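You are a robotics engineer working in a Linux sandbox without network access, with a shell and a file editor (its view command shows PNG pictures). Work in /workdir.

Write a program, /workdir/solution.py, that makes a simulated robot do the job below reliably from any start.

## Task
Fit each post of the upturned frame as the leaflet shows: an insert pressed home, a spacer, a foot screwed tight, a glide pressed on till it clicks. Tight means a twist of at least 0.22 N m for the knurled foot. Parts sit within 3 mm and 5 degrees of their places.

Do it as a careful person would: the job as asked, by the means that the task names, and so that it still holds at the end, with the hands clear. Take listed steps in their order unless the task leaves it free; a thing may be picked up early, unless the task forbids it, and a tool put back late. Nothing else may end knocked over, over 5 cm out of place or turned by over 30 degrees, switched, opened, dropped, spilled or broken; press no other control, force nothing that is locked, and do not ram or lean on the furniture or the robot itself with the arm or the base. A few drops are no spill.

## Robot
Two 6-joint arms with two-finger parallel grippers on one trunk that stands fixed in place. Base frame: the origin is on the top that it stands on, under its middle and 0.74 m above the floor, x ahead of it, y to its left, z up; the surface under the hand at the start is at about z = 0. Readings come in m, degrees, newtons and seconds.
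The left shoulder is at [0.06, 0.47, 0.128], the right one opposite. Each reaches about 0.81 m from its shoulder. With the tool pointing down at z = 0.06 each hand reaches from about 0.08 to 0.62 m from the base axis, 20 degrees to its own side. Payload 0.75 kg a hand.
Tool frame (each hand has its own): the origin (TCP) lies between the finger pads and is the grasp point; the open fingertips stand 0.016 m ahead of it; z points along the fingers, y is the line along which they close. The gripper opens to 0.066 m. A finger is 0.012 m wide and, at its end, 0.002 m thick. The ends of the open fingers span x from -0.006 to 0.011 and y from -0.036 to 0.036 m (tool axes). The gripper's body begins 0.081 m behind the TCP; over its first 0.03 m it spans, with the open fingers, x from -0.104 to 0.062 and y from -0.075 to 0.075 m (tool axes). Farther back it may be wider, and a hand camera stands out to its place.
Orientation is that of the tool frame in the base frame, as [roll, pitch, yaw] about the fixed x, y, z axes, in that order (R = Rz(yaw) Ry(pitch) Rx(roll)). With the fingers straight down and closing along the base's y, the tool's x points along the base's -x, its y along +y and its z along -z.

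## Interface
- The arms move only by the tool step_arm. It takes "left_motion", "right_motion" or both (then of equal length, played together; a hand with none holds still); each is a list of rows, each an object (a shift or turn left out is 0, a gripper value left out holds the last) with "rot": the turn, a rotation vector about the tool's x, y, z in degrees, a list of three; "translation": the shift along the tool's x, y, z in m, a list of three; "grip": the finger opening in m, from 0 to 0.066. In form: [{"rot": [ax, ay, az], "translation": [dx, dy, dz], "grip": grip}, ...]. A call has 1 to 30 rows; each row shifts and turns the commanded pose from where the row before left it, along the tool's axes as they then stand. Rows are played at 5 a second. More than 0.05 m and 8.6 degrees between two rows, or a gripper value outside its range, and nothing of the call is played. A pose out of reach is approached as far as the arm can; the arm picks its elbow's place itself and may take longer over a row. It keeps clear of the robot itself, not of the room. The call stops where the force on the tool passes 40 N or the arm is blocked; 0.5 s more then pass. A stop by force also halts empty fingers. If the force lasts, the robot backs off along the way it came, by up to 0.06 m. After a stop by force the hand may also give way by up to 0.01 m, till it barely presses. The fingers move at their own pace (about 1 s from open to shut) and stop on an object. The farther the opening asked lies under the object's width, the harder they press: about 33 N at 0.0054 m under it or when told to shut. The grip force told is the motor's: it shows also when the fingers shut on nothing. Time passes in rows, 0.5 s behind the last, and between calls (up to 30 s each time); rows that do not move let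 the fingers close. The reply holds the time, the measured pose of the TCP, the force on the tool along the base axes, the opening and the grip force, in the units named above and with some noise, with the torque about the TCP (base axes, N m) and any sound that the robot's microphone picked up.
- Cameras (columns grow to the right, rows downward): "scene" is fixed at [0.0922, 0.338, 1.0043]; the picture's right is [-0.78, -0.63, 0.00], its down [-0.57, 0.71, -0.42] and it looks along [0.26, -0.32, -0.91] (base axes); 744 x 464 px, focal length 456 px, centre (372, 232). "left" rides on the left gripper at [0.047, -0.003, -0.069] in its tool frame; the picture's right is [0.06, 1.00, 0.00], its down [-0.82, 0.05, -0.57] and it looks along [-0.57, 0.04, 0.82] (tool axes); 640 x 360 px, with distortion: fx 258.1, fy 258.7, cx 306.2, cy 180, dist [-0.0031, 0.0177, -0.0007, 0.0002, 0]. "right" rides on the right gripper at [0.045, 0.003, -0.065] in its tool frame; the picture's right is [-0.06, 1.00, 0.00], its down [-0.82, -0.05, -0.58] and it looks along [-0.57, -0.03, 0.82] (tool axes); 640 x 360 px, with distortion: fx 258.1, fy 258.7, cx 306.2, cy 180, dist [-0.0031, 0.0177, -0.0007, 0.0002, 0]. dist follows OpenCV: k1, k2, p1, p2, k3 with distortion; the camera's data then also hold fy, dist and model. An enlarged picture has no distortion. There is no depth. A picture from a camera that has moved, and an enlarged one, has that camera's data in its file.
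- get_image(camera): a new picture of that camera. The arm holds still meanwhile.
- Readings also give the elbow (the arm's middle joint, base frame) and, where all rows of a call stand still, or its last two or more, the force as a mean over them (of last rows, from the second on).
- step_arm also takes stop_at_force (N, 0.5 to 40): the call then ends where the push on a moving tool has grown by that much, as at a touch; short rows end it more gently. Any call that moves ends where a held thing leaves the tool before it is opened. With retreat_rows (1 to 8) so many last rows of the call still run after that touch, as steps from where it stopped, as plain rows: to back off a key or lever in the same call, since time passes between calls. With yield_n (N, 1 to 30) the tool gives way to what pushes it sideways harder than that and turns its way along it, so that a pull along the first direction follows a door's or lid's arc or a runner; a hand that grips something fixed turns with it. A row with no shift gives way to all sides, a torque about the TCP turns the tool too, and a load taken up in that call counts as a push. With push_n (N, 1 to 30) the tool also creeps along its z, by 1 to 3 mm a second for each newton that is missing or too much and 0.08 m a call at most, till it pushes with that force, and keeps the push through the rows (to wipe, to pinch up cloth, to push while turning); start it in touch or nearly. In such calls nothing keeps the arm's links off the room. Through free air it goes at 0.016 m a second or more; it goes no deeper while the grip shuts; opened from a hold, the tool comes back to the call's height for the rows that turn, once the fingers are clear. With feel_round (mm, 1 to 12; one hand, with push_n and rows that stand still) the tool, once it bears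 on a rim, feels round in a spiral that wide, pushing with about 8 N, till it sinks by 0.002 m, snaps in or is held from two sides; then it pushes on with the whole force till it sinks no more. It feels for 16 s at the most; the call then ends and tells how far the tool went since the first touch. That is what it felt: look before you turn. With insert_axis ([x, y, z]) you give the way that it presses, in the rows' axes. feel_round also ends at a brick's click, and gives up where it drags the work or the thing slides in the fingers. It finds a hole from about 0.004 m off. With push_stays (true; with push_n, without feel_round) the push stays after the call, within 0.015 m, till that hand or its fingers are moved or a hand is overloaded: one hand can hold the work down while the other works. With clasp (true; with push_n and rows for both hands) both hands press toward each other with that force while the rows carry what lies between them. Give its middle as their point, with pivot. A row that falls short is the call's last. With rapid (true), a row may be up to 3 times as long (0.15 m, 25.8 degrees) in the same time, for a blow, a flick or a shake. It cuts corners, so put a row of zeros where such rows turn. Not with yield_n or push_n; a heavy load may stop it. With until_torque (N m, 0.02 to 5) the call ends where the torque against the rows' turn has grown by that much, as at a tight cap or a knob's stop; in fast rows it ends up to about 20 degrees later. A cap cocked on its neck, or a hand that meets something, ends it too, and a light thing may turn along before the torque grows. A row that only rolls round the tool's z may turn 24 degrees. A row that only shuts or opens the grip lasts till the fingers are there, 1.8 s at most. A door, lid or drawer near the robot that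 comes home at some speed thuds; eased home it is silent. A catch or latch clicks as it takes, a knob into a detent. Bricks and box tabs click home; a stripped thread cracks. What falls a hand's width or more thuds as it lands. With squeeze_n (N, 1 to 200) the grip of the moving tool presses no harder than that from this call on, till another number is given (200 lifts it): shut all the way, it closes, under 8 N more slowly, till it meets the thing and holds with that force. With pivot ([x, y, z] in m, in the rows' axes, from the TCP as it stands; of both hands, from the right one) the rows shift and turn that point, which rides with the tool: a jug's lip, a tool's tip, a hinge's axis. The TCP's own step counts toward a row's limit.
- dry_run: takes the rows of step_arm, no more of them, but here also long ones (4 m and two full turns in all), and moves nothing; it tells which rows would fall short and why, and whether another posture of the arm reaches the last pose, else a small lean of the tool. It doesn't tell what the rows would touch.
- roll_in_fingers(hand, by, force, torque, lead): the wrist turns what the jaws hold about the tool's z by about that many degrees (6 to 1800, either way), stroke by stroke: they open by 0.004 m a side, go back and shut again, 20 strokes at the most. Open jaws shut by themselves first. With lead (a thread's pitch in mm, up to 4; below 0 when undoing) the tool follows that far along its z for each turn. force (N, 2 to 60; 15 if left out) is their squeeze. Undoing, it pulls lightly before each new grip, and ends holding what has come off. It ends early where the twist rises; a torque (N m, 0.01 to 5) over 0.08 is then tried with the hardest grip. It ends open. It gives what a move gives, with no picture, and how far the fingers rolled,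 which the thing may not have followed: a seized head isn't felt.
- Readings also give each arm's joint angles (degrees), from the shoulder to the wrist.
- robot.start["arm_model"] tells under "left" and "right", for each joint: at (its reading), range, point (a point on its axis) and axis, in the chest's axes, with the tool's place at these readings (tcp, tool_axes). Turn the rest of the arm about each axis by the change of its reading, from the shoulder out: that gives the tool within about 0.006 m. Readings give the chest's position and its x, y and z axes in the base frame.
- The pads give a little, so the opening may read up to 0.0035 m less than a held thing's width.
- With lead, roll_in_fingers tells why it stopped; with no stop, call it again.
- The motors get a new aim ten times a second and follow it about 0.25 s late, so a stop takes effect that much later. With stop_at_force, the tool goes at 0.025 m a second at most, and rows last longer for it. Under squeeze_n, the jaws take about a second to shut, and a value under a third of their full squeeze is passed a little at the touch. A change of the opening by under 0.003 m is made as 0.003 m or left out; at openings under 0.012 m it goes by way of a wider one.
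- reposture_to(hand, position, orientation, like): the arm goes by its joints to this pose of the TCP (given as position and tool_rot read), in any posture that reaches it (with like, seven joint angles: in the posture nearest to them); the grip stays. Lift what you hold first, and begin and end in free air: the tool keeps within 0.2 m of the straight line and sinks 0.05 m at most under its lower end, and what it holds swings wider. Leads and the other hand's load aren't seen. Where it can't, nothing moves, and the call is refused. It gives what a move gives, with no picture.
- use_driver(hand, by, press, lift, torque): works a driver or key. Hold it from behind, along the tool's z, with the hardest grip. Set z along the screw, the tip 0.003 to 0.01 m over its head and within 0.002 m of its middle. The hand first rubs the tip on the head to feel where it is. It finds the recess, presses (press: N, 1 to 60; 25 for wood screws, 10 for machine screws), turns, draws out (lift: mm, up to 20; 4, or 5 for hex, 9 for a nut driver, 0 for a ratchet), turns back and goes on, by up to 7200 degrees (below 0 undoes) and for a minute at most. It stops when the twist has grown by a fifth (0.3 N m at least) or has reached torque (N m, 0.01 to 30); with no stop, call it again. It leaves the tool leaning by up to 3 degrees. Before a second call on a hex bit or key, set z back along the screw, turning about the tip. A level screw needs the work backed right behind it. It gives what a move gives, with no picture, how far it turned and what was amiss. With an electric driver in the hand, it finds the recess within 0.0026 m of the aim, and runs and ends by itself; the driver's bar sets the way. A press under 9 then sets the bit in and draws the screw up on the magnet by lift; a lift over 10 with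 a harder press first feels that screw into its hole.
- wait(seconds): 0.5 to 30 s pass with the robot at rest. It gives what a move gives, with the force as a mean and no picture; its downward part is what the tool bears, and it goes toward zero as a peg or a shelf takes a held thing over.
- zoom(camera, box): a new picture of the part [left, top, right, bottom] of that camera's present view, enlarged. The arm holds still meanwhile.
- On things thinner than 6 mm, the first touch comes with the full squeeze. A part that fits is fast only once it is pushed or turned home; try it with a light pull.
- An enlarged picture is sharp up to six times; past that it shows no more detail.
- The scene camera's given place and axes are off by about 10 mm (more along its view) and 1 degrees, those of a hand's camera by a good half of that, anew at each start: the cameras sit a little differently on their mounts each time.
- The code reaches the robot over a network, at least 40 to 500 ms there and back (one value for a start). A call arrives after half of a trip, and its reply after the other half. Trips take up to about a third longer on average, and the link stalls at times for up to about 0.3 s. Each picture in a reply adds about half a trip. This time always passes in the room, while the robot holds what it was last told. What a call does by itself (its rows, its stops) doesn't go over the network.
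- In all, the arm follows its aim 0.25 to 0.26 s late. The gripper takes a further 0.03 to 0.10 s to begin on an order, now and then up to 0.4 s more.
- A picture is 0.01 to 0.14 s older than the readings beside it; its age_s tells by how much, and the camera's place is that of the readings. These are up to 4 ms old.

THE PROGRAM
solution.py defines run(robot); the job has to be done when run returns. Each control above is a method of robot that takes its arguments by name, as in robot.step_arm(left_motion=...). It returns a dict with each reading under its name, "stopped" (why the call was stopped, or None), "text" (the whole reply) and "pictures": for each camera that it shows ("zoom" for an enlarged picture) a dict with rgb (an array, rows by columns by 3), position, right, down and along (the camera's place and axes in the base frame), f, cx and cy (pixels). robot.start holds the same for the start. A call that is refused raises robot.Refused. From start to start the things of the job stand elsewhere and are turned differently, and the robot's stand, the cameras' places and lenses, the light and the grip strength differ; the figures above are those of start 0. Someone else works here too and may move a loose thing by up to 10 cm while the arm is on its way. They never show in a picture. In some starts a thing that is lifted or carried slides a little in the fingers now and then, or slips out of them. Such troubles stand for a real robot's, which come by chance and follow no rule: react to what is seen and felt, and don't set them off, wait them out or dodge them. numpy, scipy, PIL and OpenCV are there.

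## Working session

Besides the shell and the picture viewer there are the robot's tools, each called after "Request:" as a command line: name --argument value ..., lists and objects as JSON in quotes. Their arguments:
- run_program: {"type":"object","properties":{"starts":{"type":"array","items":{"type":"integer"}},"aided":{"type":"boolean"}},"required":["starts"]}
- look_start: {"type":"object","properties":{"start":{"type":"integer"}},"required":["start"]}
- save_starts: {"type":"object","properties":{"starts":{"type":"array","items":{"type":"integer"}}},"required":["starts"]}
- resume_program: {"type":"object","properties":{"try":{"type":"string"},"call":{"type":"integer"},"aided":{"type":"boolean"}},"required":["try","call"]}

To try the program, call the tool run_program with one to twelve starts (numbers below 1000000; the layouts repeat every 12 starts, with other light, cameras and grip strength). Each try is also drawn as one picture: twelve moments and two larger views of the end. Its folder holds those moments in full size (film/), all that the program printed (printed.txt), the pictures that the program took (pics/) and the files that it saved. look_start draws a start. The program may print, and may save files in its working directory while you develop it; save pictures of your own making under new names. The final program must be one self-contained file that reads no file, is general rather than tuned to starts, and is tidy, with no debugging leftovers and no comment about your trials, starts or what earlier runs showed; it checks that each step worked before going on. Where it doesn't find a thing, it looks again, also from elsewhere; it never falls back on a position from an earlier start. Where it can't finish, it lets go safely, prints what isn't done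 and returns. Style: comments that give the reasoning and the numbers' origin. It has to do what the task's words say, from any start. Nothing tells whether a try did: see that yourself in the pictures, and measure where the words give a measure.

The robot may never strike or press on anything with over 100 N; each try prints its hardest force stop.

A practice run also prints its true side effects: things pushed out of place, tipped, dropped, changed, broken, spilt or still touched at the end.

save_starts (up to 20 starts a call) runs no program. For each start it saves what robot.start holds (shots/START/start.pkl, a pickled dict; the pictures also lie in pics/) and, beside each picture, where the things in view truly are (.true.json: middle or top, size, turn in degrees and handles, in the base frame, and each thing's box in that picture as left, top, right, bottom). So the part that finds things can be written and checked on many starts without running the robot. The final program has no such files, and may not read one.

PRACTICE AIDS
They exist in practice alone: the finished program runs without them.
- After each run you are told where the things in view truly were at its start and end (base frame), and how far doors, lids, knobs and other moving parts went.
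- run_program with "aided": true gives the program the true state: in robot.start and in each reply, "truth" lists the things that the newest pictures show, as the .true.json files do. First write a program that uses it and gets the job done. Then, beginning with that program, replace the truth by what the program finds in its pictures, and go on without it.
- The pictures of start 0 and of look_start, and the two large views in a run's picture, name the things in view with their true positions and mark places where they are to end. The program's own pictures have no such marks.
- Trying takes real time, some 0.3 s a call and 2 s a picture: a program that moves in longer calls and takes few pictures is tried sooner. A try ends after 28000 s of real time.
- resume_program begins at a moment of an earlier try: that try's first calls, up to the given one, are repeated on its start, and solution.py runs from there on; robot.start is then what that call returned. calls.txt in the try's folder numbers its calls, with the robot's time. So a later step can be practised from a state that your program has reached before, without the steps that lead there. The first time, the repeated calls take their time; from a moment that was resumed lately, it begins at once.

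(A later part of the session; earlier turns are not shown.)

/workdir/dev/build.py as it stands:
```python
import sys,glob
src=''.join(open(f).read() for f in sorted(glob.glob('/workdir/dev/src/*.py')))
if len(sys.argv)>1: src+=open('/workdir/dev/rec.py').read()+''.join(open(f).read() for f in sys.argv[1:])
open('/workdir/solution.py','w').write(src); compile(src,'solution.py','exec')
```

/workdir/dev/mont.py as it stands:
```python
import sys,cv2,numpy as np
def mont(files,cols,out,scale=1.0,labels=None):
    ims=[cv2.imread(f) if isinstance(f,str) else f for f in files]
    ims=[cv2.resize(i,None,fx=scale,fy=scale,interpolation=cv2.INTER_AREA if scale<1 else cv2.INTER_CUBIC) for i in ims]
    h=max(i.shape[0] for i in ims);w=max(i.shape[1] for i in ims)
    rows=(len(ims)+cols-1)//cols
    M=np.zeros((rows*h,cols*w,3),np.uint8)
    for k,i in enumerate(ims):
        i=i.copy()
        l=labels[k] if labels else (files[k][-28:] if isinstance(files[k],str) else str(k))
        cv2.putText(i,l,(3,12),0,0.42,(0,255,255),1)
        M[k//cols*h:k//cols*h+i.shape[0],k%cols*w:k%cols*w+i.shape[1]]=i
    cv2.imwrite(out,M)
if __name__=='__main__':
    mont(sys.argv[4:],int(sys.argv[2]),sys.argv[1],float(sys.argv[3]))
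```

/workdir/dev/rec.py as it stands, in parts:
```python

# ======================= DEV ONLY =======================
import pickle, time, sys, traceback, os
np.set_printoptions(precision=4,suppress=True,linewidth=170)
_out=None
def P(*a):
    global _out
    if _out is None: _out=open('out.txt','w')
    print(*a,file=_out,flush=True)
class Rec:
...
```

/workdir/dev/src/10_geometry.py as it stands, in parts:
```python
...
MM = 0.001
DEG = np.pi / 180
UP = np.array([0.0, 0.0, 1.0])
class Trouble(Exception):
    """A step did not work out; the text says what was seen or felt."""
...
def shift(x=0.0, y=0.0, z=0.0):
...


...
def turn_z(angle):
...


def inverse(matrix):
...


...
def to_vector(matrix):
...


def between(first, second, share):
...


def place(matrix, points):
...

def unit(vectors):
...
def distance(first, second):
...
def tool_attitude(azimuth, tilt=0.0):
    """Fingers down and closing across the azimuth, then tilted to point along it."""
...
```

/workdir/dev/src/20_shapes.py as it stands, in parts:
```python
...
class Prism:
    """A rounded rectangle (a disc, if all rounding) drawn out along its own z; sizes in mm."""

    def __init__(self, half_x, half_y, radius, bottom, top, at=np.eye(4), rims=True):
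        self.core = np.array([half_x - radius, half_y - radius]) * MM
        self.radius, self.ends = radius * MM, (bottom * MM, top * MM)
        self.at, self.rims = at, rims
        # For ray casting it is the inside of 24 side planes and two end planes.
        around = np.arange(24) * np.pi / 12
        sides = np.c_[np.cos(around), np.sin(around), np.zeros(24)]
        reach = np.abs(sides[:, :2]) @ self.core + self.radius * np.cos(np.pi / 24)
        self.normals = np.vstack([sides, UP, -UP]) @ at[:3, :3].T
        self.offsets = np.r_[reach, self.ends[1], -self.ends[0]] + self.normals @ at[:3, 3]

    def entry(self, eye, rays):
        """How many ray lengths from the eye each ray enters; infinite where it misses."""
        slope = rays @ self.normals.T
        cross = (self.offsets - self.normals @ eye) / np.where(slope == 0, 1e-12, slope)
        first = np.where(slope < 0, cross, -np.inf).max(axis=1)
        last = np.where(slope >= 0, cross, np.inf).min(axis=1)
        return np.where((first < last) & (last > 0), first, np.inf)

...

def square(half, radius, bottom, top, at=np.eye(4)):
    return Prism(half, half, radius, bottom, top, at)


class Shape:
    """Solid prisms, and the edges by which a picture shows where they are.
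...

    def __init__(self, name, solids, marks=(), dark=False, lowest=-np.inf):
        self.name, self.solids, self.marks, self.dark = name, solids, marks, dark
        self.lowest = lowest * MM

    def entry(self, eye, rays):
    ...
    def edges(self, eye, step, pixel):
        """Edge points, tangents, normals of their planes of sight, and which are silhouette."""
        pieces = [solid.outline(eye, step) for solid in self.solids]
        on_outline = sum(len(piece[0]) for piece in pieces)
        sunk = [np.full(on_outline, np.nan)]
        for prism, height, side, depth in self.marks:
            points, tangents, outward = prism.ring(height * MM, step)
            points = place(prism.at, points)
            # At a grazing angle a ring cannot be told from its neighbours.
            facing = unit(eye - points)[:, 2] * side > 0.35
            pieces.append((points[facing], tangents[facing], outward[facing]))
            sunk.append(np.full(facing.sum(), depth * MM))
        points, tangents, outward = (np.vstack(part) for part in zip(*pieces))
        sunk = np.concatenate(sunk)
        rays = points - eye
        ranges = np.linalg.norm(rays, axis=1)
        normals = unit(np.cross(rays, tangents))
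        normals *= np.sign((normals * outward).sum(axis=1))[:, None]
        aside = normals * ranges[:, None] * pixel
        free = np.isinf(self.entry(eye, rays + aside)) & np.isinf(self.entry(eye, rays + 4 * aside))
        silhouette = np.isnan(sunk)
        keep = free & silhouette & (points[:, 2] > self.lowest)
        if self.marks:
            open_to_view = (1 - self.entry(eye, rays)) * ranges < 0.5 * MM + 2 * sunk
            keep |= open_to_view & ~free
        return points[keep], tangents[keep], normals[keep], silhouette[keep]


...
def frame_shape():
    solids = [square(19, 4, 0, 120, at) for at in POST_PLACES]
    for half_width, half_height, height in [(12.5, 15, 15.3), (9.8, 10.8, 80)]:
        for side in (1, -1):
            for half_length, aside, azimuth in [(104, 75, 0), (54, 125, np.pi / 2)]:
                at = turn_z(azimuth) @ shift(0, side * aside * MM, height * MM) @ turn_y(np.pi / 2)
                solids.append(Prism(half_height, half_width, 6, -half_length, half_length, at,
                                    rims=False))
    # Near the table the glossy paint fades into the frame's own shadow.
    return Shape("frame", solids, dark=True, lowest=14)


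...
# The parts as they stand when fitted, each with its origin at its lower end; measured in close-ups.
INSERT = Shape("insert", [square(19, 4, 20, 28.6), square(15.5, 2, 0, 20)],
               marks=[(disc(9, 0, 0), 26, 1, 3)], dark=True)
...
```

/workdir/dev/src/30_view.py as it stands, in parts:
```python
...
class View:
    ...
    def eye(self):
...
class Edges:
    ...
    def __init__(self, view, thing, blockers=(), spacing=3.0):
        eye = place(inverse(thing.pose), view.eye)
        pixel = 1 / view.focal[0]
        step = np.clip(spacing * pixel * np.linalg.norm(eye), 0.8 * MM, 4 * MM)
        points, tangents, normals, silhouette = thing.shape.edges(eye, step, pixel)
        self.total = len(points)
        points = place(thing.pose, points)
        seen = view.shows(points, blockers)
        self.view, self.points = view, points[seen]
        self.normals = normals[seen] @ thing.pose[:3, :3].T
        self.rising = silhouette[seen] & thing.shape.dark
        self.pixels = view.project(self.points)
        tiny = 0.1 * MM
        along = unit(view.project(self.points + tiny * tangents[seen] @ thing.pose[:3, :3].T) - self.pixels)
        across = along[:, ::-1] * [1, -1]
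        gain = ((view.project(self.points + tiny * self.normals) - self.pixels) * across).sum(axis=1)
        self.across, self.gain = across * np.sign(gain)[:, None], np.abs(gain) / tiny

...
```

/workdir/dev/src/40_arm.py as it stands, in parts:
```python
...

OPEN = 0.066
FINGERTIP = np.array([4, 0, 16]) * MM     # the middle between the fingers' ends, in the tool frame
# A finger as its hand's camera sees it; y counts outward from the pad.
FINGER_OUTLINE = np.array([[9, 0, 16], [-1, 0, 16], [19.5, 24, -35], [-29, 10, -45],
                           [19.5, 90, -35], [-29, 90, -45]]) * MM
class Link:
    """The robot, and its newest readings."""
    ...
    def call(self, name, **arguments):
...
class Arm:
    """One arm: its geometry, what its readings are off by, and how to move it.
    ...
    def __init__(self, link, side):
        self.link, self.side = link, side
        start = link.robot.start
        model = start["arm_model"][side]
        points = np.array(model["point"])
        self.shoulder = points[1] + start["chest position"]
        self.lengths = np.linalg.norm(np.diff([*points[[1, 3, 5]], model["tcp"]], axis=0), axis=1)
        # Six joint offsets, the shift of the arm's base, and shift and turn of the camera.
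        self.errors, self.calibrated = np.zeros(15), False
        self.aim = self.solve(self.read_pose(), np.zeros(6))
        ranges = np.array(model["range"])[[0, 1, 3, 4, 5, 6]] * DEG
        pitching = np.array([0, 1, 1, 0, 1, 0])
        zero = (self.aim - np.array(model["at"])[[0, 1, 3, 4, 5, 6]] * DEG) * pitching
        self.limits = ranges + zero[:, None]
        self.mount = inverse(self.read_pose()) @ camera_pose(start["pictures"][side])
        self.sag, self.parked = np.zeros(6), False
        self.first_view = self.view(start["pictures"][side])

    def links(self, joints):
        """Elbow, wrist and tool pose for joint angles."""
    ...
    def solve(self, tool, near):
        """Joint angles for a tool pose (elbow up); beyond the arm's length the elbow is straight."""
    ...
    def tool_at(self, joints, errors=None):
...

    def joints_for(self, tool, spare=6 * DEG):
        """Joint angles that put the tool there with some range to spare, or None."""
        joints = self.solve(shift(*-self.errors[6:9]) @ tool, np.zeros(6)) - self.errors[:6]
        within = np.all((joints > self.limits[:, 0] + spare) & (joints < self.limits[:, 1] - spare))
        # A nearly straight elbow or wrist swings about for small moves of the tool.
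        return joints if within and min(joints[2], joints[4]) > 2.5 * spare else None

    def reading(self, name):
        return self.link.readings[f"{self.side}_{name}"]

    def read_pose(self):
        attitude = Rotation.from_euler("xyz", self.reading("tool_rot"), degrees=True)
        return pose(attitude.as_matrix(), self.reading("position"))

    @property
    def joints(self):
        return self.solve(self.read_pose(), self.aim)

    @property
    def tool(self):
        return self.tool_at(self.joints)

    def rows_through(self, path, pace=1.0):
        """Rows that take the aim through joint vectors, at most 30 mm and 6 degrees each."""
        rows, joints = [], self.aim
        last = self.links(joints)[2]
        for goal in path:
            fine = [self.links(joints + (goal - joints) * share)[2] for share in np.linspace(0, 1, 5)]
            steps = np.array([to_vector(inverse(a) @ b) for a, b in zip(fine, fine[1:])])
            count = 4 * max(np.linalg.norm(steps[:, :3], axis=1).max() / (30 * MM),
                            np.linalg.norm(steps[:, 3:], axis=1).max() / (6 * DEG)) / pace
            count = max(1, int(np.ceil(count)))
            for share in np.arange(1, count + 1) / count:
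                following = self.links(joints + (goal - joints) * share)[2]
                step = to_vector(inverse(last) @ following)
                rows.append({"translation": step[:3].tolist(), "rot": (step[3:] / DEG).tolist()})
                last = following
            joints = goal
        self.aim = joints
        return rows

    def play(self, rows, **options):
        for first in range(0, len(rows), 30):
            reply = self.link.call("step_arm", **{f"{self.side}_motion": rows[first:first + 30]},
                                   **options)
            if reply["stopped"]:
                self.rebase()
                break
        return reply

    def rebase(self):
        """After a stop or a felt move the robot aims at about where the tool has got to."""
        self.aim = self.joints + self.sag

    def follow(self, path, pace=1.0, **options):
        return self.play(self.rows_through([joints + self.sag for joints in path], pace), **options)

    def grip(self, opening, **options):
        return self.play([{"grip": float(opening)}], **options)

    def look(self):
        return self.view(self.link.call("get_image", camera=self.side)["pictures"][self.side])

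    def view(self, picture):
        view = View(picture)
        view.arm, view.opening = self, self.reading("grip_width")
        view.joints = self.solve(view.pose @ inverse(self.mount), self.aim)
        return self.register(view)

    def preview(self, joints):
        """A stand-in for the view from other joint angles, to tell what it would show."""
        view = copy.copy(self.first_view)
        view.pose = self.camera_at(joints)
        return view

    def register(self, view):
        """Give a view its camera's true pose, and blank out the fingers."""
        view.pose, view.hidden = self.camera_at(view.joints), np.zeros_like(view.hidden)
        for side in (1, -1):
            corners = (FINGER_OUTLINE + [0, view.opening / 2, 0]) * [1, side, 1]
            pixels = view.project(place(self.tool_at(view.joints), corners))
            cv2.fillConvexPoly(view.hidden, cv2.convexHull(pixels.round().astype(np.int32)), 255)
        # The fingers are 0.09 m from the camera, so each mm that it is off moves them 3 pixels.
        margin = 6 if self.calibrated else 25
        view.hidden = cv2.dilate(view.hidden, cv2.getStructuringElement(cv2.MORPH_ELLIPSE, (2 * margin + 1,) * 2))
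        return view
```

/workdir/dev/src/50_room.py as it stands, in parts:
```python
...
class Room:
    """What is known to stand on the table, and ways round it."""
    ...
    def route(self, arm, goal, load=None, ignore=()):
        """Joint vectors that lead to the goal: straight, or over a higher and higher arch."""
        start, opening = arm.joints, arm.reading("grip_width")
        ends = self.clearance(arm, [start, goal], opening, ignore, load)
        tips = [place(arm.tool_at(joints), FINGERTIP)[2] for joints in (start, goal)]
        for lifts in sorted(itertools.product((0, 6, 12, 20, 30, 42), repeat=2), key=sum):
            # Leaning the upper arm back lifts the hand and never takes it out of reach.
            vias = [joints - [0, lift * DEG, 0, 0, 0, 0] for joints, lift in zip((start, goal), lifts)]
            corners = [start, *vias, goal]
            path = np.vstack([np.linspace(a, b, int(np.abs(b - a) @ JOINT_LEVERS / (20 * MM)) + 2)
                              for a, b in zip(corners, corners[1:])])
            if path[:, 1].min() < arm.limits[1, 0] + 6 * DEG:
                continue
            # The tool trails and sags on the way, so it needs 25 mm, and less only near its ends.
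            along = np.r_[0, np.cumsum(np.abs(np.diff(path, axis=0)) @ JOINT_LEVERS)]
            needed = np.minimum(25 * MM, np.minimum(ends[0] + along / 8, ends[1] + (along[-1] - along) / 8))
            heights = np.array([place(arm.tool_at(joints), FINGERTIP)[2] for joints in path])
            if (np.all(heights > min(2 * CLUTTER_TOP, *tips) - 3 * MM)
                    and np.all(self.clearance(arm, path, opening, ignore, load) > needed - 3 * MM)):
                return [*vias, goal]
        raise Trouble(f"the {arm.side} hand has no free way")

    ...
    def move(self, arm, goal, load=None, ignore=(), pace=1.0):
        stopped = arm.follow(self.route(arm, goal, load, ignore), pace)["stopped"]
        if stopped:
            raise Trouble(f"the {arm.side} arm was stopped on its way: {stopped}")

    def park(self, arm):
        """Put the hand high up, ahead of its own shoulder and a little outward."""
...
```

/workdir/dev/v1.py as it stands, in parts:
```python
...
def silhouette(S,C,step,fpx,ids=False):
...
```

```bash
cd /workdir/dev && cat > e7.py <<'E'
FR=np.array([0.25,0.4,0.45,0.1,0.08,0.35])*DEG
def grav(a,q):
    e,w,T=a.links(q); d=np.array([np.cos(q[0]),np.sin(q[0]),0]); hand=T[:3,2]; A4=unit(w-e); A5=unit(np.cross(A4,hand)); A2=np.cross(UP,d)
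    t=lambda ax,v: np.cross(v,-UP)@ax
    return -DEG*np.array([0,2.3*t(A2,e-a.shoulder)+1.7*t(A2,w-e)+.25*t(A2,hand),1.8*t(A2,w-e)+.25*t(A2,hand),.6*t(A4,hand),.6*t(A5,hand),0])
def run(robot):
    robot=Rec(robot); link=Link(robot); arms=[Arm(link,'left'),Arm(link,'right')]; room=Room(arms); a=arms[0]
    def err(T): return ((a.tool[:3,3]-T[:3,3])*1000).round(1)
    def sync(q):
        T=a.links(q)[2]; r=link.call('reposture_to',hand='left',position=T[:3,3].tolist(),orientation=Rotation.from_matrix(T[:3,:3]).as_euler('xyz',degrees=True).tolist()); a.aim=q.copy(); return r
    room.park(arms[1])
    T=shift(.3,.3,.27)@tool_attitude(0); q=a.joints_for(T); a.follow([q]); P('before',err(T),a.reading('joint angles'),link.readings['time'])
    for i in range(2): r=sync(q); P('sync',err(T),((q-a.joints)/DEG).round(2),(grav(a,q)/DEG).round(2),r['time'])
    P(r['text'][-400:])
    P(link.call('dry_run',left_motion=[{'translation':[0,0,0.001]}])['text'])
    def to(*qs,pace=1): a.play(a.rows_through(qs,pace))
    for T in [shift(.25,.25,.22)@tool_attitude(.5),shift(.42,.05,.22)@tool_attitude(-.8,.35),shift(.45,.3,.22)@tool_attitude(-1.5),shift(.2,0,.22)@tool_attitude(-1.5,.1)]:
        q=a.joints_for(T); g=grav(a,q); P('target',q/DEG)
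        up=a.joints_for(shift(z=.015)@T); far=q+np.array([3,-4,2,0,0,3])*DEG
        to(far); to(q+g); s=g.copy(); E=[err(T)]
        for i in range(4): s+=.8*(q-a.joints); to(q+s); E.append(err(T))
        P(' A',*E)
        to(far); s=g+FR*np.sign(q-a.joints); to(q+s); E=[err(T)]; last=np.sign(s-g)
        for i in range(4):
            d=q-a.joints; need=np.abs(d)>.06*DEG; flip=need&(np.sign(d)!=last); s+=d*need+flip*1.6*FR*np.sign(d); last=np.where(need,np.sign(d),last); to(q+s); E.append(err(T))
        P(' C',*E)
        for pace in (1,.15):
            back=np.array([1.2,-2,1.5,0,0,1.5])*DEG; to(far); s=g-FR*np.sign(back); to(q+s+back,q+s,pace=pace); E=[err(T)]
            for i in range(4): s+=q-a.joints; a.play(a.rows_through([q+s+back])+[{}]+a.rows_through([q+s],pace)); E.append(err(T))
            P(' B',pace,*E)
    pts=[t['centre'][:2] for t in robot.start['truth']]
    spot=max(((x,y) for x in np.arange(.28,.45,.02) for y in np.arange(.45,.56,.02)),key=lambda s:min(np.hypot(s[0]-p[0],s[1]-p[1]) for p in pts)); P('spot',spot)
    Q=lambda z: a.joints_for(shift(*spot,z)@tool_attitude(0))
    a.grip(0); to(Q(.25)); to(*[Q(z) for z in np.arange(.22,.05,-.03)]); sync(Q(.06))
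    def st(n,r): P(n,a.tool[:3,3],a.reading('ft_force'),r['stopped'],r['time'],'|',r['text'].split('chest axes')[1][55:][:300])
    for f in (4,8,15):
        r=a.play(a.rows_through([Q(z) for z in np.arange(.05,-.011,-.01)]),stop_at_force=f); st(f'touch {f}',r)
        st('still',a.play([{},{}])); st('up10',a.play([{'translation':[0,0,-.01]}])); st('up30',a.play([{'translation':[0,0,-.02]}])); st('sync',sync(Q(.06)))
    a.play(a.rows_through([Q(.03)]))
    for f in (5,20):
        st(f'push {f}',a.play([{}]*10,push_n=f)); st('still',a.play([{},{}])); st('up10',a.play([{'translation':[0,0,-.01]}]))
    to(Q(.1)); P(robot.n)
E
python build.py e7.py
```

```text
(no output)
```

Request:
run_program --starts '[3,4]' --aided true

```text
start 3: the program ran to its end; ended at 184 s after 128 calls; force stops 2, the hardest at 48 N; side effects: none; picture: runs/009_start3/film.png
truly, at the start (base frame, m): upturned stool frame middle [0.232, 0.18, 0.06], turned 166.0 degrees; brass spacer middle [0.605, 0.41, 0.006], turned -21.0 degrees; brass spacer middle [0.451, 0.252, 0.006], turned 116.0 degrees; brass spacer middle [0.329, 0.422, 0.006], turned 106.0 degrees; brass spacer middle [0.136, 0.358, 0.006], turned -126.0 degrees; push-in insert middle [0.47, 0.366, 0.015], turned 10.0 degrees; knurled foot middle [0.281, -0.027, 0.02], turned 1.0 degrees; rubber glide middle [0.426, 0.018, 0.006], turned 177.0 degrees; push-in insert middle [0.462, 0.16, 0.015], turned -166.0 degrees; knurled foot middle [0.437, -0.045, 0.02], turned -24.0 degrees; rubber glide middle [0.35, -0.023, 0.006], turned 17.0 degrees; push-in insert middle [0.219, 0.379, 0.015], turned 40.0 degrees; knurled foot middle [0.143, -0.061, 0.02], turned 45.0 degrees; rubber glide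 middle [0.471, 0.094, 0.006], turned -175.0 degrees; push-in insert middle [0.405, 0.433, 0.015], turned -93.0 degrees; knurled foot middle [0.455, -0.136, 0.02], turned 20.0 degrees
truly, at the end (base frame, m): upturned stool frame middle [0.232, 0.18, 0.06], turned 166.0 degrees; brass spacer middle [0.605, 0.41, 0.006], turned -21.0 degrees; brass spacer middle [0.451, 0.252, 0.006], turned 116.0 degrees; brass spacer middle [0.329, 0.422, 0.006], turned 106.0 degrees; brass spacer middle [0.136, 0.358, 0.006], turned -126.0 degrees; push-in insert middle [0.47, 0.366, 0.015], turned 10.0 degrees; knurled foot middle [0.281, -0.027, 0.02], turned 1.0 degrees; rubber glide middle [0.426, 0.018, 0.006], turned 177.0 degrees; push-in insert middle [0.462, 0.16, 0.015], turned -166.0 degrees; knurled foot middle [0.437, -0.045, 0.02], turned -24.0 degrees; rubber glide middle [0.35, -0.023, 0.006], turned 17.0 degrees; push-in insert middle [0.219, 0.379, 0.015], turned 40.0 degrees; knurled foot middle [0.143, -0.061, 0.02], turned 45.0 degrees; rubber glide middle [0.471, 0.094, 0.006], turned -175.0 degrees; push-in insert middle [0.405, 0.433, 0.015], turned -93.0 degrees; knurled foot middle [0.455, -0.136, 0.02], turned 20.0 degrees

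start 4: the program ran to its end; ended at 165 s after 128 calls; force stops 1, the hardest at 42 N; side effects: none; picture: runs/009_start4/film.png
truly, at the start (base frame, m): upturned stool frame middle [0.312, 0.229, 0.06], turned -89.0 degrees; brass spacer middle [0.554, 0.518, 0.006], turned -83.0 degrees; brass spacer middle [0.435, 0.508, 0.006], turned 111.0 degrees; brass spacer middle [0.327, 0.439, 0.006], turned -56.0 degrees; brass spacer middle [0.234, 0.477, 0.006], turned 116.0 degrees; push-in insert middle [0.457, 0.56, 0.015], turned 176.0 degrees; knurled foot middle [0.466, 0.15, 0.02], turned 10.0 degrees; rubber glide middle [0.137, -0.076, 0.006], turned 177.0 degrees; push-in insert middle [0.476, 0.391, 0.015], turned 142.0 degrees; knurled foot middle [0.218, 0.026, 0.02], turned -7.0 degrees; rubber glide middle [0.539, -0.054, 0.006], turned -140.0 degrees; push-in insert middle [0.171, 0.323, 0.015], turned -35.0 degrees; knurled foot middle [0.138, 0.219, 0.02], turned 114.0 degrees; rubber glide middle [0.464, 0.286, 0.006], turned 43.0 degrees; push-in insert middle [0.243, 0.424, 0.015], turned -175.0 degrees; knurled foot middle [0.441, 0.027, 0.02], turned 150.0 degrees
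truly, at the end (base frame, m): upturned stool frame middle [0.312, 0.229, 0.06], turned -89.0 degrees; brass spacer middle [0.554, 0.518, 0.006], turned -83.0 degrees; brass spacer middle [0.435, 0.508, 0.006], turned 111.0 degrees; brass spacer middle [0.327, 0.439, 0.006], turned -56.0 degrees; brass spacer middle [0.234, 0.477, 0.006], turned 116.0 degrees; push-in insert middle [0.457, 0.56, 0.015], turned 176.0 degrees; knurled foot middle [0.466, 0.15, 0.02], turned 10.0 degrees; rubber glide middle [0.137, -0.076, 0.006], turned 177.0 degrees; push-in insert middle [0.476, 0.391, 0.015], turned 142.0 degrees; knurled foot middle [0.218, 0.026, 0.02], turned -7.0 degrees; rubber glide middle [0.539, -0.054, 0.006], turned -140.0 degrees; push-in insert middle [0.171, 0.323, 0.015], turned -35.0 degrees; knurled foot middle [0.138, 0.219, 0.02], turned 114.0 degrees; rubber glide middle [0.464, 0.286, 0.006], turned 43.0 degrees; push-in insert middle [0.243, 0.424, 0.015], turned -175.0 degrees; knurled foot middle [0.441, 0.027, 0.02], turned 150.0 degrees
```

```bash
cd /workdir/runs && cat 009_start3/out.txt; head -24 009_start4/out.txt | cut -c1-150 | tail -12
```

```text
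before [ 1.5 -3.  -0.7] [35.6, -11.2, 0.0, 94.4, 0.0, 97.1, 35.5] 6.1
sync [ 0.4 -1.7 -2.9] [ 0.23 -0.51 -0.05 -0.01  0.06  0.13] [-0.   -0.5  -0.54 -0.    0.   -0.  ] 7.1
sync [ 0.4 -1.6 -3.1] [ 0.22 -0.49 -0.11 -0.01  0.1   0.11] [-0.   -0.5  -0.54 -0.    0.   -0.  ] 8.1
34]
right_position: [0.3347, -0.5302, 0.2969]
right_tool_rot: [178.6, 14.5, 167.7]
right_ft_force: [1.3, 0.6, 0.8]
right_torque: [0.01, 0.0, -0.01]
right_grip_width: 0.0659
right_finger_force: 0.0
right_joint angles: [-13.5, -22.9, 0.0, 100.9, 1.7, 87.6, -1.3]
right_elbow: [0.0, -0.4552, 0.428]
chest position: [0.0001, 0.0003, 0.1279]
chest axes: [[1.0, 0.0, 0.0], [0.0, 1.0, 0.0], [0.0, 0.0, 1.0]]
every row is in reach
target [-49.2385  -1.652   94.3167   0.      87.3353 -77.8863]
 A [-2.   3.2 -2.8] [ 0.6 -0.  -0.4] [ 0.3 -1.1  0.4] [ 1.2 -1.4  0.5] [ 1.1 -1.4  0.6]
 C [-0.3  0.9 -2.4] [ 0.1 -0.6  0.2] [-0.  -0.6  0.2] [ 0.1 -0.6  0.2] [ 1.2 -0.8  1. ]
 B 1 [-1.1  1.7 -2.2] [ 1.6 -0.9  1. ] [ 0.3 -0.3  0.4] [-1.1 -0.9 -0.2] [-0.1  1.1  0.6]
 B 0.15 [ 1.4  0.4 -0.8] [-0.6  0.1 -0.3] [ 0.6 -0.2  0. ] [-0.3  0.5 -0.3] [ 0.2  0.  -0.3]
target [-49.9335  37.7797  44.9539   1.4392  77.264   -4.1666]
 A [-0.   4.3  3.1] [ 1.4  0.7 -0.6] [ 1.4 -0.2 -0.2] [ 0.8 -1.3 -0. ] [ 1.  -2.  -3.5]
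 C [-0.7  0.6  1.9] [ 0.3 -0.3  2.2] [ 0.8 -1.   1.3] [-1.1  0.9 -4.3] [-0.5  0.5  0.9]
 B 1 [1.  0.5 0.6] [-0.3 -0.1  1.1] [-1.1 -0.7  0.8] [-0.6  0.2 -0.8] [ 1.6  1.1 -1. ]
 B 0.15 [0.5 1.3 2.6] [ 0.5 -0.4 -0.7] [-0.   0.7 -0.1] [-1.2  0.4 -1. ] [ 0.1  0.3 -0.3]
target [-23.5947  24.2726  63.2498   0.      92.4776  62.349 ]
 A [-0.9  2.8  1.2] [0.7 1.1 0.8] [2.3 0.3 0.5] [ 1.6 -1.7 -0.5] [ 0.1 -0.8 -2.9]
 C [-0.3  0.5 -0.4] [ 0.1  0.3 -0.2] [-0.   0.4  0.5] [ 0.1 -0.7  0.4] [0.4 0.9 0.2]
 B 1 [ 0.  -0.4 -1.1] [-0.7  1.4  0.5] [-0.1  0.6  0.7] [ 1.  -0.3  1.8] [-0.1  0.9 -2.4]
 B 0.15 [-0.6  0.8 -0.2] [ 1.5 -0.1  0.2] [-1.1 -0.8 -0.1] [ 0.8  0.6 -0.4] [ 0.   0.4 -0. ]
target [-72.9087  34.6156  47.8991  -1.291   91.9019  12.9293]
 A [3.1 1.3 1.1] [1.5 0.1 1.1] [ 1.2 -2.6  0.5] [-0.7 -1.4 -2.2] [-1.1  0.  -3.9]
 C [ 1.2 -0.8 -1.1] [-0.1 -1.5 -3.4] [-0.4  0.3 -0.9] [-0.5  0.8 -0.9] [0.  0.7 2.7]
 B 1 [ 1.  -0.2  0.3] [-0.1 -2.1  1.4] [-0.3  1.2 -1.9] [-0.2  1.1  0.6] [-0.3  1.5  1. ]
 B 0.15 [ 1.6 -0.5 -0.7] [-0.3  0.5  0.2] [0.7 0.2 0.7] [-1.2 -0.4 -0.1] [ 0.1  0.6 -0.3]
spot (np.float64(0.28), np.float64(0.55))
touch 4 [0.2797 0.5435 0.057 ] [-0.2, -0.3, -1.1] stopped in row 1 (left hand): the force on the tool changed by as much as was asked; the commanded pose now lies on the row's line, as far along as the tool got 156.5 | topped in row 1 (left hand): the force on the tool changed by as much as was asked; the commanded pose now lies on the row's line, as far along as the tool got
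still [0.2798 0.5435 0.0572] [-0.6, -0.2, -1.4] None 157.7 | 
up10 [0.2779 0.5431 0.0654] [-1.5, -0.9, -0.4] None 158.7 | 
up30 [0.2781 0.543  0.0849] [-0.1, 0.1, -1.8] None 159.7 | 
sync [0.2817 0.5443 0.0621] [-0.5, -9.3, 7.8] None 160.8 | .0002, 1.0]]
touch 8 [0.2778 0.5428 0.0537] [-0.4, -0.4, -2.3] stopped in row 2 (left hand): the force on the tool changed by as much as was asked; the commanded pose now lies on the row's line, as far along as the tool got 162.2 | topped in row 2 (left hand): the force on the tool changed by as much as was asked; the commanded pose now lies on the row's line, as far along as the tool got
still [0.278  0.5429 0.054 ] [-0.7, 0.6, -2.9] None 163.3 | 
up10 [0.2772 0.5426 0.0634] [0.4, -0.1, -2.7] None 164.3 | 
up30 [0.2778 0.5425 0.0826] [0.2, 0.1, -1.9] None 165.4 | 
sync [0.2814 0.5446 0.0614] [0.6, -8.1, 7.2] None 166.6 | 1.0]]
touch 15 [0.2822 0.5445 0.0476] [-2.0, -0.4, 4.0] stopped in row 3 (left hand): the force on the tool changed by as much as was asked; the commanded pose now lies on the row's line, as far along as the tool got 168.4 | .0001, 1.0]]
stopped in row 3 (left hand): the force on the tool changed by as much as was asked; the commanded pose now lies on the row's line, as far along as the tool got
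still [0.2822 0.5445 0.0477] [-2.6, -1.0, 2.9] None 169.6 | 
up10 [0.2775 0.5429 0.0523] [0.9, 0.1, -2.9] None 170.6 | 
up30 [0.279  0.5432 0.0713] [-0.8, -0.5, -1.5] None 171.5 | 
sync [0.2816 0.5446 0.0617] [0.3, -7.3, 7.8] None 172.6 | 1.0]]
push 5 [0.2839 0.5421 0.0475] [-2.1, -2.7, 5.2] None 176.8 | 1.0]]
stops so far: 1, the hardest at 48 N
still [0.2839 0.5421 0.0474] [-2.2, -3.2, 6.3] None 178.0 | .0001, 1.0]]
stops so far: 1, the hardest at 48 N
up10 [0.2794 0.5423 0.0509] [-0.1, -0.1, -2.0] None 179.0 | tops so far: 1, the hardest at 48 N
push 20 [0.2863 0.5441 0.0474] [0.2, -0.4, 5.9] stopped in row 5 (left hand): the force on the tool passed its limit at 45 N (the readings are from after the stop); the commanded pose is now the measured one 180.9 | .0001, 1.0]]
stops so far: 2, the hardest at 48 N
stopped in row 5 (left hand): the force on the tool passed its limit at 45 N (the readings are from after the stop); the commanded pose is now the measured one
still [0.2848 0.5435 0.0474] [0.0, -0.1, -1.4] None 182.1 | tops so far: 2, the hardest at 48 N
up10 [0.2818 0.5425 0.0548] [-1.7, -0.1, -2.4] None 183.1 | tops so far: 2, the hardest at 48 N
128
chest axes: [[1.0, 0.0, 0.0], [0.0, 1.0, 0.0], [0.0, 0.0, 1.0]]
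every row is in reach
target [-49.1442  -1.6917  94.4337   0.      87.2581 -77.7921]
 A [-0.8  2.7  0.2] [-0.1  0.2 -0.2] [-0.1 -0.4 -0.2] [-0.  -0.6 -0.2] [ 0.7 -1.1 -0.3]
 C [ 0.7  0.7 -1.4] [ 0.1 -1.1  1.8] [ 0.3 -0.1 -1.2] [ 0.3  0.1 -0.9] [ 0.4  0.7 -0.1]
 B 1 [-0.5 -0.5 -0.2] [-0.9  1.  -0.1] [0.7 0.1 0.6] [ 1.1 -1.1  0.3] [-1.2 -1.2 -1.1]
 B 0.15 [0.5 0.1 0.6] [ 0.5 -0.3 -1.1] [-1.1 -0.1  0.5] [-0.7  0.7 -0.6] [-0.1  0.4  0.2]
target [-49.8773  37.7039  45.1555   1.4202  77.1368  -4.1127]
 A [1.1 3.7 3. ] [1.7 0.9 0.4] [-0.7 -1.3  0.5] [-0.7 -1.3  0.5] [ 0.  -0.8  0.4]
 C [-4.4 -1.   2.1] [ 2.5  0.7 -0.8] [ 1.4  0.5 -1. ] [-0.5 -1.1 -1.4] [-0.3 -0.8 -1.3]
 B 1 [0.5 1.1 1.1] [-0.8  0.7  0.2] [1.4 0.7 0.7] [ 1.2 -0.3  0.7] [-1.5 -1.8 -1.2]
 B 0.15 [-0.8  0.6  2.3] [ 1.2 -0.2 -0.4] [-0.4  0.1 -0.7] [ 0.1  0.7 -0.7] [-0.8 -1.8  2.1]
```

```bash
cd /workdir/runs && tail -24 009_start4/out.txt | grep -v '^st\(op\)' | cut -c1-110; ls 009_start3/film | tr '\n' ' '; cd ../dev; python mont.py a.png 2 1 $(ls ../runs/009_start3/film/*.png | sed -n '12,13p')
```

```text
up30 [0.313  0.548  0.0418] [-0.2, -0.3, -1.9] None 140.9 | 
sync [0.3141 0.5483 0.0519] [0.4, 0.5, -2.4] None 141.8 | 
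touch 8 [0.3193 0.55   0.0161] [0.9, 0.9, 1.8] stopped in row 6 (left hand): the force on the tool changed by 
still [0.3162 0.5491 0.0163] [-0.6, -0.5, 0.3] None 145.7 | 
up10 [0.3128 0.5482 0.0207] [-0.4, -0.1, -1.3] None 146.5 | 
up30 [0.3133 0.5482 0.0406] [1.0, 1.5, -1.0] None 147.4 | 
sync [0.3134 0.5482 0.0512] [-0.3, 0.7, -1.4] None 148.2 | 
touch 15 [0.3194 0.5501 0.0161] [1.6, -0.1, 2.3] stopped in row 6 (left hand): the force on the tool changed b
still [0.3194 0.5501 0.0162] [2.0, 0.2, 0.6] None 152.2 | 
up10 [0.3133 0.5487 0.0217] [0.9, 0.0, -2.0] None 153.1 | 
up30 [0.313  0.5488 0.0415] [0.1, -1.5, -2.5] None 153.9 | 
sync [0.3135 0.549  0.0516] [0.5, 0.0, -1.7] None 154.8 | 
push 5 [0.3192 0.5506 0.0158] [-3.0, 0.2, 12.1] None 158.4 | .0002, 1.0]]
still [0.3192 0.5506 0.0158] [-2.5, -0.2, 10.5] None 159.4 | .0002, 1.0]]
up10 [0.3143 0.5492 0.0185] [0.1, 0.9, -1.6] None 160.2 | 
push 20 [0.3191 0.5495 0.0163] [-0.8, 0.2, 3.2] stopped in row 5 (left hand): the force on the tool passed its
still [0.3191 0.5495 0.0162] [-0.3, -1.1, 3.5] None 162.9 | 1.0]]
up10 [0.3163 0.5487 0.021 ] [0.2, -0.2, -1.6] None 163.7 | tops so far: 1, the hardest at 42 N
128
00_0s.png 01_17s.png 02_29s.png 03_48s.png 04_60s.png 05_78s.png 06_89s.png 07_106s.png 08_119s.png 09_141s.png 10_160s.png 11_184s.png 
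```

View /workdir/dev/a.png

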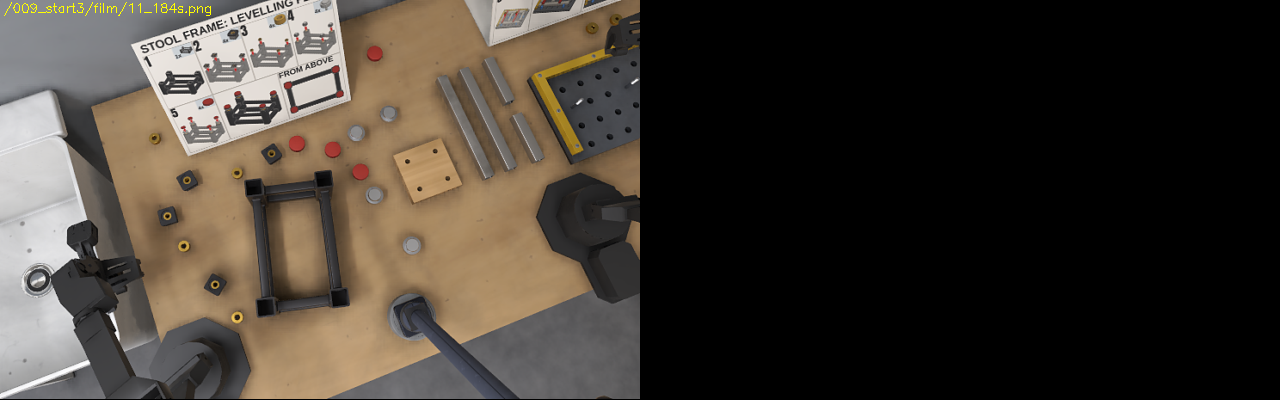

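```bash
cd /workdir/dev
python - <<'E'
p='src/40_arm.py'; s=open(p).read()
a=s.index('    def rows_through'); b=s.index('    def look(self')
s=s[:a]+'''    @property
    def opening(self):
        return self.reading("grip_width")

    def lead(self, joints):
        """How far the aim has to lie from joint angles for the joints to come to rest there."""
        elbow, wrist, tool = self.links(joints)
        forearm, hand = wrist - elbow, tool[:3, 2]
        across = turn_z(joints[0])[:3, 1]
        # Weights that pull on the shoulder, elbow, forearm and wrist, as degrees of sag.
        pulls = [(across, 2.3 * (elbow - self.shoulder) + 1.7 * forearm + 0.25 * hand),
                 (across, 1.8 * forearm + 0.25 * hand), (unit(forearm), 0.6 * hand),
                 (unit(np.cross(forearm, hand)), 0.6 * hand)]
        sag = np.r_[0, [np.cross(lever, UP) @ axis for axis, lever in pulls], 0] * DEG
        return sag + FRICTION * self.sense + self.bias

    def rows_through(self, path, pace=1.0):
        """Rows that take the joints along a path, of at most 30 mm and 6 degrees times the pace."""
        rows, last = [], self.links(self.aim)[2]
        for goal in path:
            fine = [self.links(joints)[2] for joints in np.linspace(self.goal, goal, 5)]
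            steps = np.array([to_vector(inverse(a) @ b) for a, b in zip(fine, fine[1:])])
            length = 4 * max(np.linalg.norm(steps[:, :3], axis=1).max() / (30 * MM),
                             np.linalg.norm(steps[:, 3:], axis=1).max() / (6 * DEG))
            self.sense = np.where(np.abs(goal - self.goal) > 0.06 * DEG, np.sign(goal - self.goal), self.sense)
            for joints in np.linspace(self.goal, goal, int(length / pace) + 2)[1:]:
                self.aim = joints + self.lead(joints)
                following = self.links(self.aim)[2]
                step = to_vector(inverse(last) @ following)
                rows.append({"translation": step[:3].tolist(), "rot": (step[3:] / DEG).tolist()})
                last = following
            self.goal = goal
        return rows

    def play(self, rows, **options):
        for first in range(0, len(rows), 30):
            reply = self.link.call("step_arm", **{f"{self.side}_motion": rows[first:first + 30]},
                                   **options)
            if reply["stopped"] or "push_n" in options or "yield_n" in options:
                self.lose_aim()
                break
        return reply

    def lose_aim(self):
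        """After a stop or a felt move, the robot aims at about where the tool has got to."""
        self.goal, self.sure = self.joints, False
        self.aim = self.goal + self.lead(self.goal)

    def regain_aim(self):
        """Rows only shift the aim, so where it is unknown it is set anew; only in free air."""
        if not self.sure:
            self.goal, self.sense, self.bias = self.joints, np.zeros(6), np.zeros(6)
            self.aim = self.goal + self.lead(self.goal)
            aim = self.links(self.aim)[2]
            self.link.call("reposture_to", hand=self.side, position=aim[:3, 3].tolist(),
                           orientation=Rotation.from_matrix(aim[:3, :3]).as_euler("xyz", degrees=True).tolist(),
                           like=list(self.reading("joint angles")))
            self.sure = True

    def follow(self, path, pace=1.0, **options):
        return self.play(self.rows_through(path, pace), **options)

    def line(self, *tools):
        """Joint vectors along straight lines from the present goal through tool poses."""
        path, joints = [], self.goal
        for start, end in zip((self.tool_at(joints), *tools), tools):
            for share in np.linspace(0, 1, int(distance(start, end) / (25 * MM)) + 2)[1:]:
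                joints = self.solve_true(between(start, end, share), joints)
                path.append(joints)
        return path

    def go(self, *tools, pace=0.4, **options):
        return self.follow(self.line(*tools), pace, **options)

    def miss(self, tool):
        """Where the fingertips are from where they should be."""
        return place(self.tool, FINGERTIP) - place(tool, FINGERTIP)

    def come_down_to(self, tool, tolerance, tries=4):
        """Come down slowly to a pose, again and again with the aim put right, until it is met.

        Small nudges make a joint stick and jump; the end of a slow, steady move repeats to 0.7 mm.
        """
        for attempt in range(tries):
            rows = self.rows_through(self.line(shift(z=8 * MM) @ tool), 0.25)
            reply = self.play(rows + self.rows_through(self.line(tool), 0.1), stop_at_force=25)
            miss = self.miss(tool)
            if reply["stopped"] or miss[2] > 6 * MM:
                raise Trouble(f"the {self.side} hand met something {miss[2] / MM:.0f} mm too early")
            if np.linalg.norm(miss * [1, 1, 0.7]) < tolerance * (1 + attempt / 4) or attempt == tries - 1:
                return
            self.bias = self.bias + 0.8 * (self.goal - self.joints)
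            self.goal = self.joints

    def grip(self, opening, **options):
        return self.play([{"grip": float(opening)}], **options)

'''+s[b:]
s=s.replace('''        self.sag, self.parked = np.zeros(6), False
''','''        # The joints are sent to `goal` by aiming at `aim`; `sense` is the way that each last moved.
        self.goal, self.sense, self.bias = self.aim, np.zeros(6), np.zeros(6)
        self.sure = self.parked = False
''')
s=s.replace('''    def joints_for(self, tool, spare=6 * DEG):''','''    def solve_true(self, tool, near=np.zeros(6)):
        return self.solve(shift(*-self.errors[6:9]) @ tool, near) - self.errors[:6]

    def joints_for(self, tool, spare=6 * DEG):''')
s=s.replace("        joints = self.solve(shift(*-self.errors[6:9]) @ tool, np.zeros(6)) - self.errors[:6]\n","        joints = self.solve_true(tool)\n")
s=s.replace('self, self.reading("grip_width")','self, self.opening')
s=s.replace('''OPEN = 0.066
''','''OPEN = 0.066
# How far each joint trails its aim for friction; measured on long moves in free air.
FRICTION = np.array([0.22, 0.36, 0.4, 0.08, 0.07, 0.3]) * DEG
''')
open(p,'w').write(s)

p='src/50_room.py'; s=open(p).read()
s=s.replace('arm.reading("grip_width")','arm.opening')
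s=s.replace('''        stopped = arm.follow(self.route''','''        arm.regain_aim()
        arm.bias = np.zeros(6)
        stopped = arm.follow(self.route''')
open(p,'w').write(s)

p='src/20_shapes.py'; s=open(p).read()
s=s.replace('''    def __init__(self, half_x, half_y, radius, bottom, top, at=np.eye(4), rims=True):''','''    def __init__(self, half_x, half_y, radius, bottom, top, at=np.eye(4), rims=True, black=False):''')
s=s.replace("self.at, self.rims = at, rims","self.at, self.rims, self.black = at, rims, black")
s=s.replace('''    def entry(self, eye, rays):
        """How many''','''    def moved(self, by):
        other = copy.copy(self)
        other.at, other.normals = by @ self.at, self.normals @ by[:3, :3].T
        other.offsets = self.offsets + other.normals @ by[:3, 3]
        return other

    def entry(self, eye, rays):
        """How many''')
s=s.replace('''def square(half, radius, bottom, top, at=np.eye(4)):
    return Prism(half, half, radius, bottom, top, at)''','''def black_square(half, radius, bottom, top, at=np.eye(4)):
    return Prism(half, half, radius, bottom, top, at, black=True)''').replace("[square(","[black_square(").replace(", square(",", black_square(")
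s=s.replace('''marks=(), dark=False, lowest=-np.inf):
        self.name, self.solids, self.marks, self.dark = name, solids, marks, dark
        self.lowest = lowest * MM
''','''marks=(), lowest=-np.inf):
        self.name, self.solids, self.marks, self.lowest = name, solids, list(marks), lowest

    def joined(self, other, at):
        return Shape(self.name, self.solids + [solid.moved(at) for solid in other.solids],
                     self.marks + [(prism.moved(at), *rest) for prism, *rest in other.marks], self.lowest)
''').replace("points[:, 2] > self.lowest)","points[:, 2] > self.lowest * MM)")
s=s.replace("and which are silhouette.","and which rim black things.")
s=s.replace('''        on_outline = sum(len(piece[0]) for piece in pieces)
        sunk = [np.full(on_outline, np.nan)]
''','''        black = np.repeat([solid.black for solid in self.solids], [len(piece[0]) for piece in pieces])
        sunk = [np.full(len(black), np.nan)]
''')
s=s.replace("        return points[keep], tangents[keep], normals[keep], silhouette[keep]","        black = np.r_[black, np.zeros(len(sunk) - len(black), bool)]\n        return points[keep], tangents[keep], normals[keep], black[keep]")
s=s.replace("rims=False))","rims=False, black=True))").replace(', dark=True','')
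open(p,'w').write(s)
p='src/30_view.py'; s=open(p).read()
s=s.replace("normals, silhouette = thing","normals, black = thing").replace("silhouette[seen] & thing.shape.dark","black[seen]")
open(p,'w').write(s)
E
sed -n '/^class Shape/,/^POST_TOP/p' src/20_shapes.py
```

```text
class Shape:
    """Solid prisms, and the edges by which a picture shows where they are.

    Marks are further rings that show on it: (prism, height in mm, side it is seen from, how many
    mm it may lie under the surface). Edges below `lowest` (mm) are left out.
    """

    def __init__(self, name, solids, marks=(), lowest=-np.inf):
        self.name, self.solids, self.marks, self.lowest = name, solids, list(marks), lowest

    def joined(self, other, at):
        return Shape(self.name, self.solids + [solid.moved(at) for solid in other.solids],
                     self.marks + [(prism.moved(at), *rest) for prism, *rest in other.marks], self.lowest)

    def entry(self, eye, rays):
        return np.min([solid.entry(eye, rays) for solid in self.solids], axis=0)

    def gap(self, points):
        return np.min([solid.gap(points) for solid in self.solids], axis=0)

    def edges(self, eye, step, pixel):
        """Edge points, tangents, normals of their planes of sight, and which rim black things."""
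        pieces = [solid.outline(eye, step) for solid in self.solids]
        black = np.repeat([solid.black for solid in self.solids], [len(piece[0]) for piece in pieces])
        sunk = [np.full(len(black), np.nan)]
        for prism, height, side, depth in self.marks:
            points, tangents, outward = prism.ring(height * MM, step)
            points = place(prism.at, points)
            # At a grazing angle a ring cannot be told from its neighbours.
            facing = unit(eye - points)[:, 2] * side > 0.35
            pieces.append((points[facing], tangents[facing], outward[facing]))
            sunk.append(np.full(facing.sum(), depth * MM))
        points, tangents, outward = (np.vstack(part) for part in zip(*pieces))
        sunk = np.concatenate(sunk)
        rays = points - eye
        ranges = np.linalg.norm(rays, axis=1)
        normals = unit(np.cross(rays, tangents))
        normals *= np.sign((normals * outward).sum(axis=1))[:, None]
        aside = normals * ranges[:, None] * pixel
        free = np.isinf(self.entry(eye, rays + aside)) & np.isinf(self.entry(eye, rays + 4 * aside))
        silhouette = np.isnan(sunk)
        keep = free & silhouette & (points[:, 2] > self.lowest * MM)
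        if self.marks:
            open_to_view = (1 - self.entry(eye, rays)) * ranges < 0.5 * MM + 2 * sunk
            keep |= open_to_view & ~free
        black = np.r_[black, np.zeros(len(sunk) - len(black), bool)]
        return points[keep], tangents[keep], normals[keep], black[keep]


POST_TOP = 120 * MM
```

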